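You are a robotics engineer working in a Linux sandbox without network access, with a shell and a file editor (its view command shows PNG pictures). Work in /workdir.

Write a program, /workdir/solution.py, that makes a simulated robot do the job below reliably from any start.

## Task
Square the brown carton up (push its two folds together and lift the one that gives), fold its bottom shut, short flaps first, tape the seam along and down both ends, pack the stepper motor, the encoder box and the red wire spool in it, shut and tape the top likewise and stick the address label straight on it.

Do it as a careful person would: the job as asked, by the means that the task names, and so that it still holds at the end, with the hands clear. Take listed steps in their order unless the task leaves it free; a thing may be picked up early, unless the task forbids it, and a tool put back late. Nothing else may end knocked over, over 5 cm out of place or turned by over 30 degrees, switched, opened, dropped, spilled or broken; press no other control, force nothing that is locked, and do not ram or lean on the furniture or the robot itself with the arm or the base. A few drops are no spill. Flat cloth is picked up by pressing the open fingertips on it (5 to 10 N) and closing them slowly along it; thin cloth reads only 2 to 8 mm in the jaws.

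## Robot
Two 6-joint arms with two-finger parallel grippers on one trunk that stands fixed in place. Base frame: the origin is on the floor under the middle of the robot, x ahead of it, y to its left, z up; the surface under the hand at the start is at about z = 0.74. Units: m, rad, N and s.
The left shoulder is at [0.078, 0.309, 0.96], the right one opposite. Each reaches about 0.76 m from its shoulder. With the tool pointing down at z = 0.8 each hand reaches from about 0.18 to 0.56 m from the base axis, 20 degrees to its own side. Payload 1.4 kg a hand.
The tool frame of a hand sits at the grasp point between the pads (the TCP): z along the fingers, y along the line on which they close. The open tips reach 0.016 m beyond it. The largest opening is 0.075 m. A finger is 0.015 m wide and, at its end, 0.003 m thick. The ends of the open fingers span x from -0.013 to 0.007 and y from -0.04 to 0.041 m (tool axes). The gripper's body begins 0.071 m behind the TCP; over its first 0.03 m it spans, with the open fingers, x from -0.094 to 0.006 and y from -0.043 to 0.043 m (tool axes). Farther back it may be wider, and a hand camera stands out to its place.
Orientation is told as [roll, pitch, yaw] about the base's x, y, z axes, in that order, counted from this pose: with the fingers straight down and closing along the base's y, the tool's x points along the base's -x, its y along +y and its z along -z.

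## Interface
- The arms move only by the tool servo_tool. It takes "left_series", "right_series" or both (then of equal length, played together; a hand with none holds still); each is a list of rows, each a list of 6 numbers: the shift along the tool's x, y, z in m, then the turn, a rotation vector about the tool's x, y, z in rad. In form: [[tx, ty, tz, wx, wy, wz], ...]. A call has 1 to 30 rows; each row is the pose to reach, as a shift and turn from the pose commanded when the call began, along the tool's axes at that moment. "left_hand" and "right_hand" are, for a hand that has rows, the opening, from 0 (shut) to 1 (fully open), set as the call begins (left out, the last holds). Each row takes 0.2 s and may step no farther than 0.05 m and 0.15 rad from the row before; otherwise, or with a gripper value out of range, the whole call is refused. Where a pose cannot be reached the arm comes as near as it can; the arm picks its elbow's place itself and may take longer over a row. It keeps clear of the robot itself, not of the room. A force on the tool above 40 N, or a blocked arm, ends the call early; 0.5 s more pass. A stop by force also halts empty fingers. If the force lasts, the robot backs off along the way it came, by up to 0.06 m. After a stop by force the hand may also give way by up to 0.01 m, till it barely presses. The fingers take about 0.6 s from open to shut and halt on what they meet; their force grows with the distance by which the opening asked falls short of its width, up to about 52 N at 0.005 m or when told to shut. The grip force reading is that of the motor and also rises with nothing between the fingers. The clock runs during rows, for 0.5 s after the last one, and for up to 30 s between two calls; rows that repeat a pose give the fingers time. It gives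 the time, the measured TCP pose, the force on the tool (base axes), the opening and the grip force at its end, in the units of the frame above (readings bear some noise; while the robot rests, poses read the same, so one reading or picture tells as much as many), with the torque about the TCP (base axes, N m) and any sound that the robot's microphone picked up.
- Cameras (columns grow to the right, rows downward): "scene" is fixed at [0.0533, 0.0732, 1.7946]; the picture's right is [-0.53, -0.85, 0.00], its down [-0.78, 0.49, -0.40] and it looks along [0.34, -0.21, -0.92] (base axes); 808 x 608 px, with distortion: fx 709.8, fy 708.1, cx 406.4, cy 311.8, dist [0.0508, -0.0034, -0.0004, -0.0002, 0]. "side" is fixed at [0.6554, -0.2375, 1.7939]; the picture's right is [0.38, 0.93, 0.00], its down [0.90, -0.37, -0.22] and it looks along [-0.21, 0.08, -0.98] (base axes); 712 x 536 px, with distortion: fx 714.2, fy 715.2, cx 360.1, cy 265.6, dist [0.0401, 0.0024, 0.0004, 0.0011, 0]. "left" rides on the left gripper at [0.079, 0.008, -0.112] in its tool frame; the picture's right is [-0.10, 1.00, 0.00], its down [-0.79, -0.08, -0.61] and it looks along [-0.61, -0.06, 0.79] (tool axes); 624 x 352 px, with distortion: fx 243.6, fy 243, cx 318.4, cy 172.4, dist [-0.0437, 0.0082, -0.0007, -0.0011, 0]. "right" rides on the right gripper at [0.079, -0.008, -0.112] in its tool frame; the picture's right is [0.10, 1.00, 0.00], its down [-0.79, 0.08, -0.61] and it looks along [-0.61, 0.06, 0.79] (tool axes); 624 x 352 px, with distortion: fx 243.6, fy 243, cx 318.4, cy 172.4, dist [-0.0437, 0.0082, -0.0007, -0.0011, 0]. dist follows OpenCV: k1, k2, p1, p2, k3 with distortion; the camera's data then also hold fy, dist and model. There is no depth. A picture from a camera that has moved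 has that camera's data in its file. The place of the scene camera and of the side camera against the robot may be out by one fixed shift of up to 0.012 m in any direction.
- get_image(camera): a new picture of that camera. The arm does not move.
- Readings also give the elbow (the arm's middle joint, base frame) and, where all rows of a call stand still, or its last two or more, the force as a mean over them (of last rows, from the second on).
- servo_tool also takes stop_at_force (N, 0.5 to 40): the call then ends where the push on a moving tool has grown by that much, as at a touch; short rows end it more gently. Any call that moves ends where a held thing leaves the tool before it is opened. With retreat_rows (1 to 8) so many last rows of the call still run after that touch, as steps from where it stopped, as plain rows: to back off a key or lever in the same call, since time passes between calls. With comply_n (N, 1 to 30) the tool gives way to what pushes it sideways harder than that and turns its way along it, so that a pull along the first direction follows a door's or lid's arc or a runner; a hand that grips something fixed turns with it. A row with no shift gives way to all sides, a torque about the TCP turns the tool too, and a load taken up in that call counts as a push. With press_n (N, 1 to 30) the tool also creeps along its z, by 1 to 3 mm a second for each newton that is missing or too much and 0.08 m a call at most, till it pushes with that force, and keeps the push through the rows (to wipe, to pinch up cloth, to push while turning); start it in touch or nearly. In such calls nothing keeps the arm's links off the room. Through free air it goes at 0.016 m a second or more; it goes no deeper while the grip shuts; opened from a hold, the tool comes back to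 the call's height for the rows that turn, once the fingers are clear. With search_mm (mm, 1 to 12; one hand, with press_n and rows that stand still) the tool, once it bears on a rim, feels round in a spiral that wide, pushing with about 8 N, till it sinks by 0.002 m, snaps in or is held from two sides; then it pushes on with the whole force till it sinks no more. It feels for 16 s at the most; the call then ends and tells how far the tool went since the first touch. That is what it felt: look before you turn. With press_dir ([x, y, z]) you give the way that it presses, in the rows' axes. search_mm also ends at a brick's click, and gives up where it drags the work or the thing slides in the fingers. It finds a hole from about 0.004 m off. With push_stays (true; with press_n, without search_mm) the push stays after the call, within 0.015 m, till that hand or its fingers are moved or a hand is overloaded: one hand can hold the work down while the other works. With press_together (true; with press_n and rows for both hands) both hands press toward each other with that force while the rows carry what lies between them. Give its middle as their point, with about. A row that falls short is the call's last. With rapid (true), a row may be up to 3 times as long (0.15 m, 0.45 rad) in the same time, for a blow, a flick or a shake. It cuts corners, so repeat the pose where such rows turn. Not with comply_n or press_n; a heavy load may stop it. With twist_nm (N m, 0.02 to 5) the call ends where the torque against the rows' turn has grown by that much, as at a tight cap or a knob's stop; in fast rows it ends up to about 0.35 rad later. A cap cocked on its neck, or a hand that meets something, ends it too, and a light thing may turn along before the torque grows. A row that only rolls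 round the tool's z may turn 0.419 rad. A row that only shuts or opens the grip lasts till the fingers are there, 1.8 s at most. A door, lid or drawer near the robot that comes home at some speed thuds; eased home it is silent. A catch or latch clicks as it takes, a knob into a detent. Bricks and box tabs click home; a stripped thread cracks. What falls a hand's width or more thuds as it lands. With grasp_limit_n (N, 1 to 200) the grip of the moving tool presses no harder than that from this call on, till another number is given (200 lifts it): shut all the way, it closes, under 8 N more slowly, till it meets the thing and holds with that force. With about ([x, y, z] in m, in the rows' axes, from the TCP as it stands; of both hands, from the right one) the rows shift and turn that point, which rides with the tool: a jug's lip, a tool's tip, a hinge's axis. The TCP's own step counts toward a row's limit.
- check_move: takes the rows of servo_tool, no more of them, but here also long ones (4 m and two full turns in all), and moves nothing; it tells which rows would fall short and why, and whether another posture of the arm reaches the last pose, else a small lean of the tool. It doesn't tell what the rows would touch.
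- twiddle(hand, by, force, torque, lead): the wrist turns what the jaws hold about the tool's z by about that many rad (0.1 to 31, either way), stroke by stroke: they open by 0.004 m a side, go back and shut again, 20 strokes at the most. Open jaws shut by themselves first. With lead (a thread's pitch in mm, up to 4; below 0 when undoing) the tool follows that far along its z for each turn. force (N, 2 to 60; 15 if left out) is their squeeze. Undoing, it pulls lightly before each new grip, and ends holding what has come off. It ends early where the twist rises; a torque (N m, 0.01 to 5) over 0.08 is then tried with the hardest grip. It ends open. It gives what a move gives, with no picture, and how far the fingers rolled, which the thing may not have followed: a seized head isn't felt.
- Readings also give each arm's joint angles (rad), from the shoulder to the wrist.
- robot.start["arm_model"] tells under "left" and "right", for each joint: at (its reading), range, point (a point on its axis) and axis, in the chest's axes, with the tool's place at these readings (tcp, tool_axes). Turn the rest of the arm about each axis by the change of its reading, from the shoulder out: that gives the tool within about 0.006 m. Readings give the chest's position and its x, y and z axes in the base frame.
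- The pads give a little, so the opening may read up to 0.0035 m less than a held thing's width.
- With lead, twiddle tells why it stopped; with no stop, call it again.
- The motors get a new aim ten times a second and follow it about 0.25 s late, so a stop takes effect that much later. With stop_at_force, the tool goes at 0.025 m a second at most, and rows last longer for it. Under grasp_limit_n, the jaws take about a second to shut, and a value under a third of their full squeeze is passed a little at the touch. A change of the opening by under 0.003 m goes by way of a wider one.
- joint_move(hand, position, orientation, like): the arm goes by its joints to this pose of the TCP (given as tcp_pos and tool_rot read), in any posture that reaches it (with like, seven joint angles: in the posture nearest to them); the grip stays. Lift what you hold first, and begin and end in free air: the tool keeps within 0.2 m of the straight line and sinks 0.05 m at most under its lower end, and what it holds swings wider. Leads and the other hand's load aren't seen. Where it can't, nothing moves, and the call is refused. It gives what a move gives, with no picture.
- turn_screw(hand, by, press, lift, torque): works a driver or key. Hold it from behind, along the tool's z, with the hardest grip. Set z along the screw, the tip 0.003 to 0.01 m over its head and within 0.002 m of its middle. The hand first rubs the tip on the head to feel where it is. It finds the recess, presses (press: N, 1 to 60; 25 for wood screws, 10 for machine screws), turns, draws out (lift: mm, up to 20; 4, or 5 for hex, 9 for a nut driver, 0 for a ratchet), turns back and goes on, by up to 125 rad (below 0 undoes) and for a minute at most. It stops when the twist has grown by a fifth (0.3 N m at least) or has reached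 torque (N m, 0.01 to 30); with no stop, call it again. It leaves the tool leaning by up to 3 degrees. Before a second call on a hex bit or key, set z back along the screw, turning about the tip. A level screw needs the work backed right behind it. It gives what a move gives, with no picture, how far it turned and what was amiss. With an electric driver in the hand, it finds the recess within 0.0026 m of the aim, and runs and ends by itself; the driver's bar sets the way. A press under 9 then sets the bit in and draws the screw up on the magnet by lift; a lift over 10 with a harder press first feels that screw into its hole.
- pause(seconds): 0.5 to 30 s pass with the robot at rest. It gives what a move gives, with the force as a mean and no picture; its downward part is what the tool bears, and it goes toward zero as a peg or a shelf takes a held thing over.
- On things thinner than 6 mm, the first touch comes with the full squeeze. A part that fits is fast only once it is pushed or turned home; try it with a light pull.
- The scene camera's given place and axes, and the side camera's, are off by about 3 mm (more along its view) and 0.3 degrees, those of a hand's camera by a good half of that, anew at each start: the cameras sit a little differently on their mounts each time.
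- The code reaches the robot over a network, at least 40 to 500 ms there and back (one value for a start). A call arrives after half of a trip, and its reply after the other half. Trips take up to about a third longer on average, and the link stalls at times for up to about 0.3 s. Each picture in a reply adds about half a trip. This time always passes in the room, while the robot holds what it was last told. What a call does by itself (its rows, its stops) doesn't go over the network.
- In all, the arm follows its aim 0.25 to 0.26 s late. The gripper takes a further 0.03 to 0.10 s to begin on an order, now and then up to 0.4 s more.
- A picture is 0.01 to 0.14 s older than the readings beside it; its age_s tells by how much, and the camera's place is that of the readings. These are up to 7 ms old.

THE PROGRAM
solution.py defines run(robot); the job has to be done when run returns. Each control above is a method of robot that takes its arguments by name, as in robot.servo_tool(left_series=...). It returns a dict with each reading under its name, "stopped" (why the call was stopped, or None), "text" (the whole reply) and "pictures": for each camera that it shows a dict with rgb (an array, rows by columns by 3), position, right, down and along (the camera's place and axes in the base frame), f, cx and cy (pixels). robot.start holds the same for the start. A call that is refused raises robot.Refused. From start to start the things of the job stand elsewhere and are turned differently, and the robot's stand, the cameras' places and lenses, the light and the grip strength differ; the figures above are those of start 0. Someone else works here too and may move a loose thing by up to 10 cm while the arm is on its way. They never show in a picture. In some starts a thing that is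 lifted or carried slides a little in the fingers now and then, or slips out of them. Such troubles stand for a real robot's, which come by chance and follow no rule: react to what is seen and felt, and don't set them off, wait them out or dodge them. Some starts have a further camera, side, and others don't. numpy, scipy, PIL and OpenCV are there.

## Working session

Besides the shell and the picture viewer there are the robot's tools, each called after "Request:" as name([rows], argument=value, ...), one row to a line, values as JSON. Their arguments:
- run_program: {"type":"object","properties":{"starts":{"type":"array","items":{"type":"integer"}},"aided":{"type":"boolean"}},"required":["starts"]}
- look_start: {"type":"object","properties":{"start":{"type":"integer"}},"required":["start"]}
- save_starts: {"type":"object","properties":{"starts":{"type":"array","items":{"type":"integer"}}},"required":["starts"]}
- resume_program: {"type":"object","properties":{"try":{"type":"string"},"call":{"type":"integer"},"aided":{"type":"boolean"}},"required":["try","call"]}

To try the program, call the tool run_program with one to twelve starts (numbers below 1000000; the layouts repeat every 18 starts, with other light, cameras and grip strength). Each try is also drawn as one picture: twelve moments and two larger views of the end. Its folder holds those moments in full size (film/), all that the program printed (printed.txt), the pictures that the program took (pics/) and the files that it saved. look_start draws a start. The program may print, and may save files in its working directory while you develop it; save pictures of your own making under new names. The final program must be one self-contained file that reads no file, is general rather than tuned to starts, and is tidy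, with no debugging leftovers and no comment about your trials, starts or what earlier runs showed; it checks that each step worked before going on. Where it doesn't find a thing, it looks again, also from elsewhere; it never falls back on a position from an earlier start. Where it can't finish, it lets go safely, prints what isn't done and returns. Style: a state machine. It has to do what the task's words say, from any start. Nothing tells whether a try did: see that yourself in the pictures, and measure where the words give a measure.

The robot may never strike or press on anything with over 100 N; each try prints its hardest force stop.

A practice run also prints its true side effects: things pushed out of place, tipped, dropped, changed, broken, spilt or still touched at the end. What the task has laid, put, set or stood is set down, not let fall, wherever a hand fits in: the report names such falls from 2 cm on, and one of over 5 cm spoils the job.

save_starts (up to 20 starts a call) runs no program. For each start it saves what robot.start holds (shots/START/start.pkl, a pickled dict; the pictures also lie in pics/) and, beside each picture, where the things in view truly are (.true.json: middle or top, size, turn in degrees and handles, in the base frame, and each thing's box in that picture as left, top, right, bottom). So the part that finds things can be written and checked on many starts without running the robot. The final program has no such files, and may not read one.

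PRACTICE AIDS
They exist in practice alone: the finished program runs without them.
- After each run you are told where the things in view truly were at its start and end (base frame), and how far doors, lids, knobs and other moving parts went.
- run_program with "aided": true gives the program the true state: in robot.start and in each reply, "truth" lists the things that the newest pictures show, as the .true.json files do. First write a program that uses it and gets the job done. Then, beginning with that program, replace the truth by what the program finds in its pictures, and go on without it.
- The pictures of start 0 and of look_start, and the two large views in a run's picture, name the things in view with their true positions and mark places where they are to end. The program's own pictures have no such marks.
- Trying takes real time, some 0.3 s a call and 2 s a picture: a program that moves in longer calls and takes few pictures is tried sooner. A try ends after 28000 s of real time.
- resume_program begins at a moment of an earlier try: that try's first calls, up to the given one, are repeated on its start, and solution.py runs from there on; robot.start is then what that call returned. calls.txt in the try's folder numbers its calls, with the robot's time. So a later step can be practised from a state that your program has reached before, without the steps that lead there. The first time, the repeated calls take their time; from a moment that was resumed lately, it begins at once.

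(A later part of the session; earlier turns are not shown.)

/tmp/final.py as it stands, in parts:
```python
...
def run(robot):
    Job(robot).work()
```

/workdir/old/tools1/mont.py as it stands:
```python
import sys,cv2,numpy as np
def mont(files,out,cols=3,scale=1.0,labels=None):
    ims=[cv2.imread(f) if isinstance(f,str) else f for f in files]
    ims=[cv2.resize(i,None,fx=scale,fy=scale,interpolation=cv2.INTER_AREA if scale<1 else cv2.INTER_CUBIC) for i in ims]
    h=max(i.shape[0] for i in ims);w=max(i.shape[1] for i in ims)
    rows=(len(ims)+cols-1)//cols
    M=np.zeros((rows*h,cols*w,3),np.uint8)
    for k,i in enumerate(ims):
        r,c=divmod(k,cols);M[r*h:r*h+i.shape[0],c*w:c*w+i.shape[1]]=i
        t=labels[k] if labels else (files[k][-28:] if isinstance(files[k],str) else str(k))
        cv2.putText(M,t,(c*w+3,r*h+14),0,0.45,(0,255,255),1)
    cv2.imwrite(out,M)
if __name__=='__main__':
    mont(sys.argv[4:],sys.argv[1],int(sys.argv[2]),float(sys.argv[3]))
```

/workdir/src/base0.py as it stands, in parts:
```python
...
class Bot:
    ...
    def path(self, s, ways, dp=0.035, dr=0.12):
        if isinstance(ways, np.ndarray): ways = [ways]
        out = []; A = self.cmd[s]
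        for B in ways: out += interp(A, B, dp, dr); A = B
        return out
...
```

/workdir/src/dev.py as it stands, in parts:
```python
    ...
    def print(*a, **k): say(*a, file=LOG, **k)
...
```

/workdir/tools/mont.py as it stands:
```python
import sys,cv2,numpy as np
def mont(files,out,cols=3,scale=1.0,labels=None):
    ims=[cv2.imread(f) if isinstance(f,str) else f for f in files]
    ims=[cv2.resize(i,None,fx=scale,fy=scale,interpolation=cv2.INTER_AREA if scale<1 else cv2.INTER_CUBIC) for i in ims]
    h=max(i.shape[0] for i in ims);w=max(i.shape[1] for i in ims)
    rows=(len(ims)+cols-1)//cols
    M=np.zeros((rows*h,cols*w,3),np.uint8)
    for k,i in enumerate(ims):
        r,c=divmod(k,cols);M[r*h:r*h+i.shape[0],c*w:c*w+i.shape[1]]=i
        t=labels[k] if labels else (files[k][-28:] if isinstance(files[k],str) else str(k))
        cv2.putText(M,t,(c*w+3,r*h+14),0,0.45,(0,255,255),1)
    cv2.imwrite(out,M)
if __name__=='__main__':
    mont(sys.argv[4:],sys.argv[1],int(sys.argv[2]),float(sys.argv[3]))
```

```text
truly, at the start (base frame, m): brown carton middle [0.359, -0.122, 0.742], turned -81.0 degrees; stepper motor middle [0.3, 0.215, 0.77], turned -160.0 degrees; brown carton inside top [0.32, -0.128, 0.823], turned -81.0 degrees; encoder box middle [0.247, 0.125, 0.762], turned 59.0 degrees; red wire spool middle [0.359, 0.117, 0.759], turned -27.0 degrees; address label middle [0.51, 0.14, 0.815], turned -104.0 degrees; brown carton left bottom flap middle [0.273, -0.105, 0.748], turned to 0.0 degrees (shut 90.0, open 0.0); brown carton front bottom flap middle [0.273, -0.136, 0.742], turned to 0.0 degrees (shut 90.0, open 0.0); brown carton left wall middle [0.354, -0.093, 0.748], turned to 2.0 degrees (shut 90.0, open 0.0); label feeder middle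 [0.545, 0.131, 0.777], turned -104.0 degrees; brown carton back bottom flap middle [0.298, -0.294, 0.751], turned to 0.0 degrees (shut 90.0, open 0.0); brown carton back wall middle [0.383, -0.28, 0.751], turned to 178.0 degrees (shut 90.0, open 0.0); brown carton left top flap middle [0.436, -0.08, 0.748], turned to 0.0 degrees (shut 90.0, open 0.0); brown carton front top flap middle [0.444, -0.109, 0.742], turned to 0.0 degrees (shut 90.0, open 0.0); brown carton right bottom flap middle [0.306, -0.323, 0.745], turned to -0.0 degrees (shut 90.0, open 0.0); brown carton right wall middle [0.388, -0.31, 0.745], turned to 2.0 degrees (shut 90.0, open 0.0)
truly, at the end (base frame, m): brown carton middle [0.462, -0.116, 0.787], turned -61.0 degrees; stepper motor middle [0.341, -0.095, 0.777], turned 118.0 degrees; brown carton inside top [0.39, -0.155, 0.748], turned -61.0 degrees; encoder box middle [0.416, -0.217, 0.77], turned -50.0 degrees; red wire spool middle [0.369, -0.149, 0.765], turned 102.0 degrees; address label middle [0.343, -0.15, 0.835], turned -146.0 degrees; red tape gun middle [0.401, -0.519, 0.769], turned 11.0 degrees; brown carton right top flap middle [0.424, -0.22, 0.829], turned to 89.8 degrees (shut 90.0, open 0.0); brown carton right wall middle [0.445, -0.255, 0.787], turned to 88.2 degrees (shut 90.0, open 0.0); brown carton back wall middle [0.32, -0.198, 0.787], turned to 91.8 degrees (shut 90.0, open 0.0); brown carton back top flap middle [0.356, -0.179, 0.833], turned to 90.0 degrees (shut 90.0, open 0.0); brown carton back bottom flap middle [0.356, -0.179, 0.742], turned to 90.0 degrees (shut 90.0, open 0.0); brown carton front top flap middle [0.426, -0.135, 0.833], turned to 90.1 degrees (shut 90.0, open 0.0); brown carton left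 top flap middle [0.358, -0.094, 0.829], turned to 89.8 degrees (shut 90.0, open 0.0)
truly, parts that move: brown carton left bottom flap turns from 90 (shut) to 0 (open) degrees: 0 at the start, 0 to 128.2 on the way, 89.7 at the end; brown carton front bottom flap turns from 90 (shut) to 0 (open) degrees: 0 at the start, 0 to 90.3 on the way, 90 at the end; brown carton left wall turns from 90 (shut) to 0 (open) degrees: 2 at the start, 2 to 135 on the way, 88.2 at the end; brown carton back bottom flap turns from 90 (shut) to 0 (open) degrees: 0 at the start, 0 to 90.3 on the way, 90 at the end; brown carton back wall turns from 90 (shut) to 0 (open) degrees: 178 at the start, 45 to 178 on the way, 91.8 at the end; brown carton left top flap turns from 90 (shut) to 0 (open) degrees: 0 at the start, -76.4 to 118.5 on the way, 89.8 at the end; brown carton front top flap turns from 90 (shut) to 0 (open) degrees: 0 at the start, -2.1 to 90.3 on the way, 90.1 at the end; brown carton right bottom flap turns from 90 (shut) to 0 (open) degrees: -0 at the start, -0 to 141.2 on the way, 89.7 at the end
pack: the stepper motor is no longer where it was seen
pack: the red wire spool was not gripped

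start 236: the program ran to its end; ended at 1014 s after 471 calls; force stops 0; side effects: none; picture: runs/055_start236/film.png
truly, at the start (base frame, m): brown carton middle [0.335, -0.204, 0.742], turned -84.0 degrees; stepper motor middle [0.481, 0.156, 0.77], turned -58.0 degrees; brown carton inside top [0.296, -0.208, 0.823], turned -84.0 degrees; encoder box middle [0.371, 0.098, 0.762], turned -42.0 degrees; red wire spool middle [0.31, -0.034, 0.759], turned -121.0 degrees; address label middle [0.55, 0.029, 0.815], turned -95.0 degrees; brown carton front bottom flap middle [0.249, -0.213, 0.742], turned to 0.0 degrees (shut 90.0, open 0.0); brown carton left bottom flap middle [0.25, -0.183, 0.748], turned to 0.0 degrees (shut 90.0, open 0.0); brown carton left wall middle [0.332, -0.174, 0.748], turned to 2.0 degrees (shut 90.0, open 0.0); brown carton back bottom flap middle [0.267, -0.372, 0.751], turned to 0.0 degrees (shut 90.0, open 0.0); brown carton back wall middle [0.353, -0.363, 0.751], turned to 178.0 degrees (shut 90.0, open 0.0); brown carton left top flap middle [0.414, -0.165, 0.748], turned to 0.0 degrees (shut 90.0, open 0.0); brown carton front top flap middle [0.421, -0.194, 0.742], turned to 0.0 degrees (shut 90.0, open 0.0); brown carton back top flap middle [0.439, -0.353, 0.751], turned to 0.0 degrees (shut 90.0, open 0.0); red tape gun middle [0.444, -0.561, 0.769], turned 10.0 degrees
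truly, at the end (base frame, m): brown carton middle [0.494, -0.109, 0.787], turned -56.0 degrees; stepper motor middle [0.39, -0.095, 0.777], turned 23.0 degrees; brown carton inside top [0.426, -0.154, 0.748], turned -56.0 degrees; encoder box middle [0.457, -0.217, 0.77], turned -46.0 degrees; red wire spool middle [0.422, -0.147, 0.764], turned -64.0 degrees; address label middle [0.444, -0.117, 0.835], turned -148.0 degrees; red tape gun middle [0.446, -0.569, 0.769], turned 15.0 degrees; brown carton back wall middle [0.362, -0.206, 0.787], turned to 92.4 degrees (shut 90.0, open 0.0); brown carton back top flap middle [0.396, -0.183, 0.833], turned to 89.9 degrees (shut 90.0, open 0.0); brown carton right top flap middle [0.467, -0.217, 0.829], turned to 90.0 degrees (shut 90.0, open 0.0); brown carton right wall middle [0.491, -0.25, 0.787], turned to 87.6 degrees (shut 90.0, open 0.0); brown carton back bottom flap middle [0.396, -0.183, 0.742], turned to 90.0 degrees (shut 90.0, open 0.0); brown carton front top flap middle [0.46, -0.131, 0.833], turned to 90.2 degrees (shut 90.0, open 0.0); brown carton left top flap middle [0.39, -0.097, 0.829], turned to 90.0 degrees (shut 90.0, open 0.0)
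truly, parts that move: brown carton front bottom flap turns from 90 (shut) to 0 (open) degrees: 0 at the start, 0 to 90.3 on the way, 90 at the end; brown carton left bottom flap turns from 90 (shut) to 0 (open) degrees: 0 at the start, 0 to 130.7 on the way, 89.7 at the end; brown carton left wall turns from 90 (shut) to 0 (open) degrees: 2 at the start, 2 to 135 on the way, 87.6 at the end; brown carton back bottom flap turns from 90 (shut) to 0 (open) degrees: 0 at the start, 0 to 90.3 on the way, 90 at the end; brown carton back wall turns from 90 (shut) to 0 (open) degrees: 178 at the start, 45 to 178 on the way, 92.4 at the end; brown carton left top flap turns from 90 (shut) to 0 (open) degrees: 0 at the start, -73.2 to 116 on the way, 90 at the end; brown carton front top flap turns from 90 (shut) to 0 (open) degrees: 0 at the start, -2 to 90.3 on the way, 90.2 at the end; brown carton back top flap turns from 90 (shut) to 0 (open) degrees: 0 at the start, -0.2 to 90.3 on the way, 89.9 at the end

start 237: the program ran to its end; ended at 1034 s after 453 calls; force stops 0; side effects: none; picture: runs/055_start237/film.png
truly, at the start (base frame, m): brown carton middle [0.387, -0.095, 0.742], turned -64.0 degrees; stepper motor middle [0.44, 0.177, 0.77], turned -176.0 degrees; brown carton inside top [0.351, -0.113, 0.823], turned -64.0 degrees; encoder box middle [0.278, 0.195, 0.762], turned -15.0 degrees; red wire spool middle [0.344, 0.103, 0.759], turned -45.0 degrees; address label middle [0.588, 0.142, 0.815], turned -116.0 degrees; brown carton left bottom flap middle [0.299, -0.105, 0.748], turned to 0.0 degrees (shut 90.0, open 0.0); brown carton front bottom flap middle [0.309, -0.133, 0.742], turned to 0.0 degrees (shut 90.0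, open 0.0); brown carton left wall middle [0.373, -0.068, 0.748], turned to 2.0 degrees (shut 90.0, open 0.0); brown carton left top flap middle [0.447, -0.032, 0.748], turned to 0.0 degrees (shut 90.0, open 0.0); brown carton back bottom flap middle [0.38, -0.277, 0.751], turned to 0.0 degrees (shut 90.0, open 0.0); brown carton back wall middle [0.457, -0.239, 0.751], turned to 178.0 degrees (shut 90.0, open 0.0); brown carton front top flap middle [0.464, -0.057, 0.742], turned to 0.0 degrees (shut 90.0, open 0.0); brown carton right bottom flap middle [0.397, -0.302, 0.745], turned to -0.0 degrees (shut 90.0, open 0.0); brown carton right wall middle [0.471, -0.266, 0.745], turned to 2.0 degrees (shut 90.0, open 0.0); brown carton back top flap middle [0.535, -0.2, 0.751], turned to 0.0 degrees (shut 90.0, open 0.0)
truly, at the end (base frame, m): brown carton middle [0.505, -0.112, 0.787], turned -56.0 degrees; stepper motor middle [0.386, -0.097, 0.777], turned -154.0 degrees; brown carton inside top [0.438, -0.157, 0.748], turned -56.0 degrees; encoder box middle [0.444, -0.212, 0.77], turned 135.0 degrees; red wire spool middle [0.43, -0.141, 0.765], turned 76.0 degrees; address label middle [0.454, -0.119, 0.835], turned -146.0 degrees; red tape gun middle [0.452, -0.517, 0.769], turned 18.0 degrees; brown carton back wall middle [0.37, -0.204, 0.787], turned to 90.3 degrees (shut 90.0, open 0.0); brown carton back top flap middle [0.404, -0.181, 0.833], turned to 89.9 degrees (shut 90.0, open 0.0); brown carton right top flap middle [0.477, -0.217, 0.829], turned to 89.8 degrees (shut 90.0, open 0.0); brown carton right wall middle [0.5, -0.25, 0.787], turned to 89.7 degrees (shut 90.0, open 0.0); brown carton back bottom flap middle [0.404, -0.181, 0.742],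 turned to 90.0 degrees (shut 90.0, open 0.0); brown carton front top flap middle [0.472, -0.134, 0.833], turned to 90.1 degrees (shut 90.0, open 0.0)
truly, parts that move: brown carton left bottom flap turns from 90 (shut) to 0 (open) degrees: 0 at the start, 0 to 132.3 on the way, 89.7 at the end; brown carton front bottom flap turns from 90 (shut) to 0 (open) degrees: 0 at the start, 0 to 90.3 on the way, 90 at the end; brown carton left wall turns from 90 (shut) to 0 (open) degrees: 2 at the start, 2 to 135 on the way, 89.7 at the end; brown carton left top flap turns from 90 (shut) to 0 (open) degrees: 0 at the start, -75.7 to 118 on the way, 89.8 at the end; brown carton back bottom flap turns from 90 (shut) to 0 (open) degrees: 0 at the start, 0 to 90.3 on the way, 90 at the end; brown carton back wall turns from 90 (shut) to 0 (open) degrees: 178 at the start, 45 to 178 on the way, 90.3 at the end; brown carton front top flap turns from 90 (shut) to 0 (open) degrees: 0 at the start, -4.4 to 90.3 on the way, 90.1 at the end; brown carton right bottom flap turns from 90 (shut) to 0 (open) degrees: -0 at the start, -0 to 136.4 on the way, 89.7 at the end

start 238: the program ran to its end; ended at 1062 s after 487 calls; force stops 1, the hardest at 40 N; side effects: none; picture: runs/055_start238/film.png
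truly, at the start (base frame, m): brown carton middle [0.503, -0.123, 0.742], turned -71.0 degrees; stepper motor middle [0.682, -0.049, 0.77], turned -71.0 degrees; brown carton inside top [0.466, -0.136, 0.823], turned -71.0 degrees; encoder box middle [0.506, 0.149, 0.762], turned 149.0 degrees; red wire spool middle [0.405, 0.047, 0.759], turned 105.0 degrees; address label middle [0.664, 0.167, 0.815], turned -70.0 degrees; brown carton left bottom flap middle [0.416, -0.121, 0.748], turned to 0.0 degrees (shut 90.0, open 0.0); brown carton front bottom flap middle [0.422, -0.151, 0.742], turned to 0.0 degrees (shut 90.0, open 0.0); brown carton back bottom flap middle [0.475, -0.302, 0.751], turned to 0.0 degrees (shut 90.0, open 0.0); brown carton left wall middle [0.493, -0.094, 0.748], turned to 2.0 degrees (shut 90.0, open 0.0); brown carton right bottom flap middle [0.489, -0.329, 0.745], turned to -0.0 degrees (shut 90.0, open 0.0); brown carton back wall middle [0.556, -0.273, 0.751], turned to 178.0 degrees (shut 90.0, open 0.0); brown carton right wall middle [0.566, -0.302, 0.745], turned to 2.0 degrees (shut 90.0, open 0.0); brown carton left top flap middle [0.571, -0.067, 0.748], turned to 0.0 degrees (shut 90.0, open 0.0); brown carton front top flap middle [0.585, -0.094, 0.742], turned to 0.0 degrees (shut 90.0, open 0.0); brown carton back top flap middle [0.638, -0.245, 0.751], turned to 0.0 degrees (shut 90.0, open 0.0)
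truly, at the end (base frame, m): brown carton middle [0.498, -0.111, 0.787], turned -56.0 degrees; stepper motor middle [0.39, -0.095, 0.777], turned 21.0 degrees; brown carton inside top [0.43, -0.156, 0.748], turned -56.0 degrees; encoder box middle [0.462, -0.219, 0.77], turned 134.0 degrees; red wire spool middle [0.427, -0.153, 0.764], turned -95.0 degrees; address label middle [0.449, -0.114, 0.835], turned -147.0 degrees; brown carton back wall middle [0.365, -0.207, 0.787], turned to 92.4 degrees (shut 90.0, open 0.0); brown carton back top flap middle [0.399, -0.185, 0.833], turned to 90.0 degrees (shut 90.0, open 0.0); red tape gun middle [0.549, -0.514, 0.769], turned 27.0 degrees; brown carton right top flap middle [0.469, -0.219, 0.829], turned to 90.0 degrees (shut 90.0, open 0.0); brown carton right wall middle [0.493, -0.252, 0.787], turned to 87.6 degrees (shut 90.0, open 0.0); brown carton back bottom flap middle [0.399, -0.185, 0.742], turned to 90.0 degrees (shut 90.0, open 0.0); brown carton front top flap middle [0.464, -0.134, 0.833], turned to 90.2 degrees (shut 90.0, open 0.0); brown carton left top flap middle [0.393, -0.099, 0.829], turned to 90.0 degrees (shut 90.0, open 0.0)
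truly, parts that move: brown carton left bottom flap turns from 90 (shut) to 0 (open) degrees: 0 at the start, 0 to 128.2 on the way, 89.7 at the end; brown carton front bottom flap turns from 90 (shut) to 0 (open) degrees: 0 at the start, 0 to 90.3 on the way, 90 at the end; brown carton back bottom flap turns from 90 (shut) to 0 (open) degrees: 0 at the start, -1.3 to 90.3 on the way, 90 at the end; brown carton left wall turns from 90 (shut) to 0 (open) degrees: 2 at the start, 2 to 135 on the way, 87.6 at the end; brown carton right bottom flap turns from 90 (shut) to 0 (open) degrees: -0 at the start, -0 to 139.4 on the way, 89.7 at the end; brown carton back wall turns from 90 (shut) to 0 (open) degrees: 178 at the start, 45 to 178 on the way, 92.4 at the end; brown carton right wall turns from 90 (shut) to 0 (open) degrees: 2 at the start, 2 to 135 on the way, 87.6 at the end; brown carton left top flap turns from 90 (shut) to 0 (open) degrees: 0 at the start, -72.5 to 117.8 on the way, 90 at the end
```

```bash
cd /workdir && cp solution.py old/final_055.py && cp src/job.py old/job_055.py
ls runs/055_start233/film; python3 tools/mont.py v/a.png 4 0.42 runs/055_start233/film/*.png
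```

```text
00_0s.png
01_37s.png
02_93s.png
03_126s.png
04_177s.png
05_253s.png
06_363s.png
07_504s.png
08_700s.png
09_824s.png
10_968s.png
11_1100s.png
```

View /workdir/v/a.png

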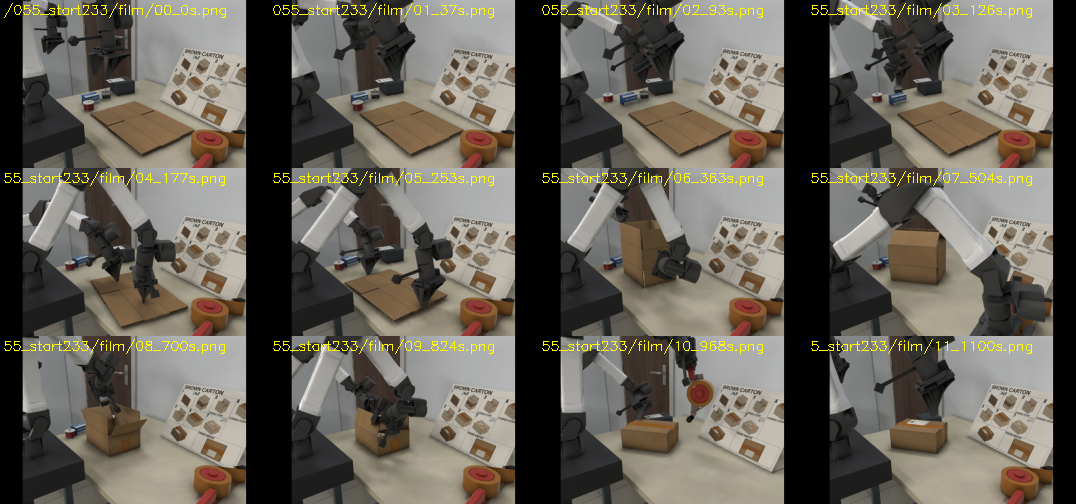

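```bash
cd /workdir; python3 - <<'E'
import glob,os,subprocess
calls=[l.split() for l in open('runs/055_start233/calls.txt')]
t=[float(c[1]) for c in calls if c[3]=='get_image']
pics=sorted(p for p in glob.glob('runs/055_start233/pics/*.png') if not os.path.basename(p).startswith('000'))
print(len(t),len(pics))
sel=[(x,p) for x,p in zip(t,pics) if 265<x<420]
print([(round(x),os.path.basename(p)) for x,p in sel])
subprocess.run(['python3','tools/mont.py','v/a.png','4','0.45']+[p for x,p in sel][:20])
E
```

```text
87 87
[(268, '183_left.png'), (271, '185_right.png'), (299, '200_left.png'), (301, '203_right.png'), (324, '212_left.png'), (327, '214_right.png'), (363, '224_left.png'), (364, '226_right.png'), (381, '234_left.png'), (384, '237_right.png'), (408, '246_left.png'), (410, '248_right.png')]
```

View /workdir/v/a.png

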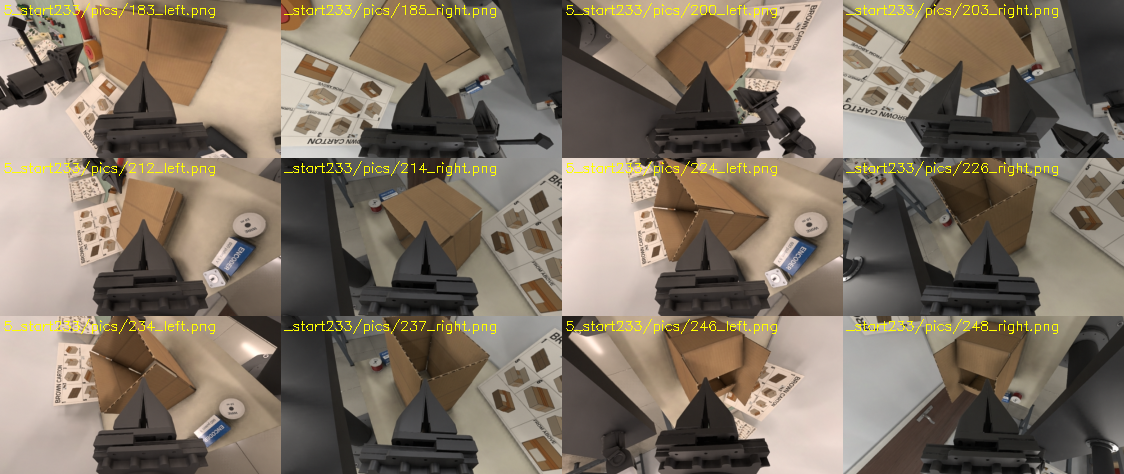

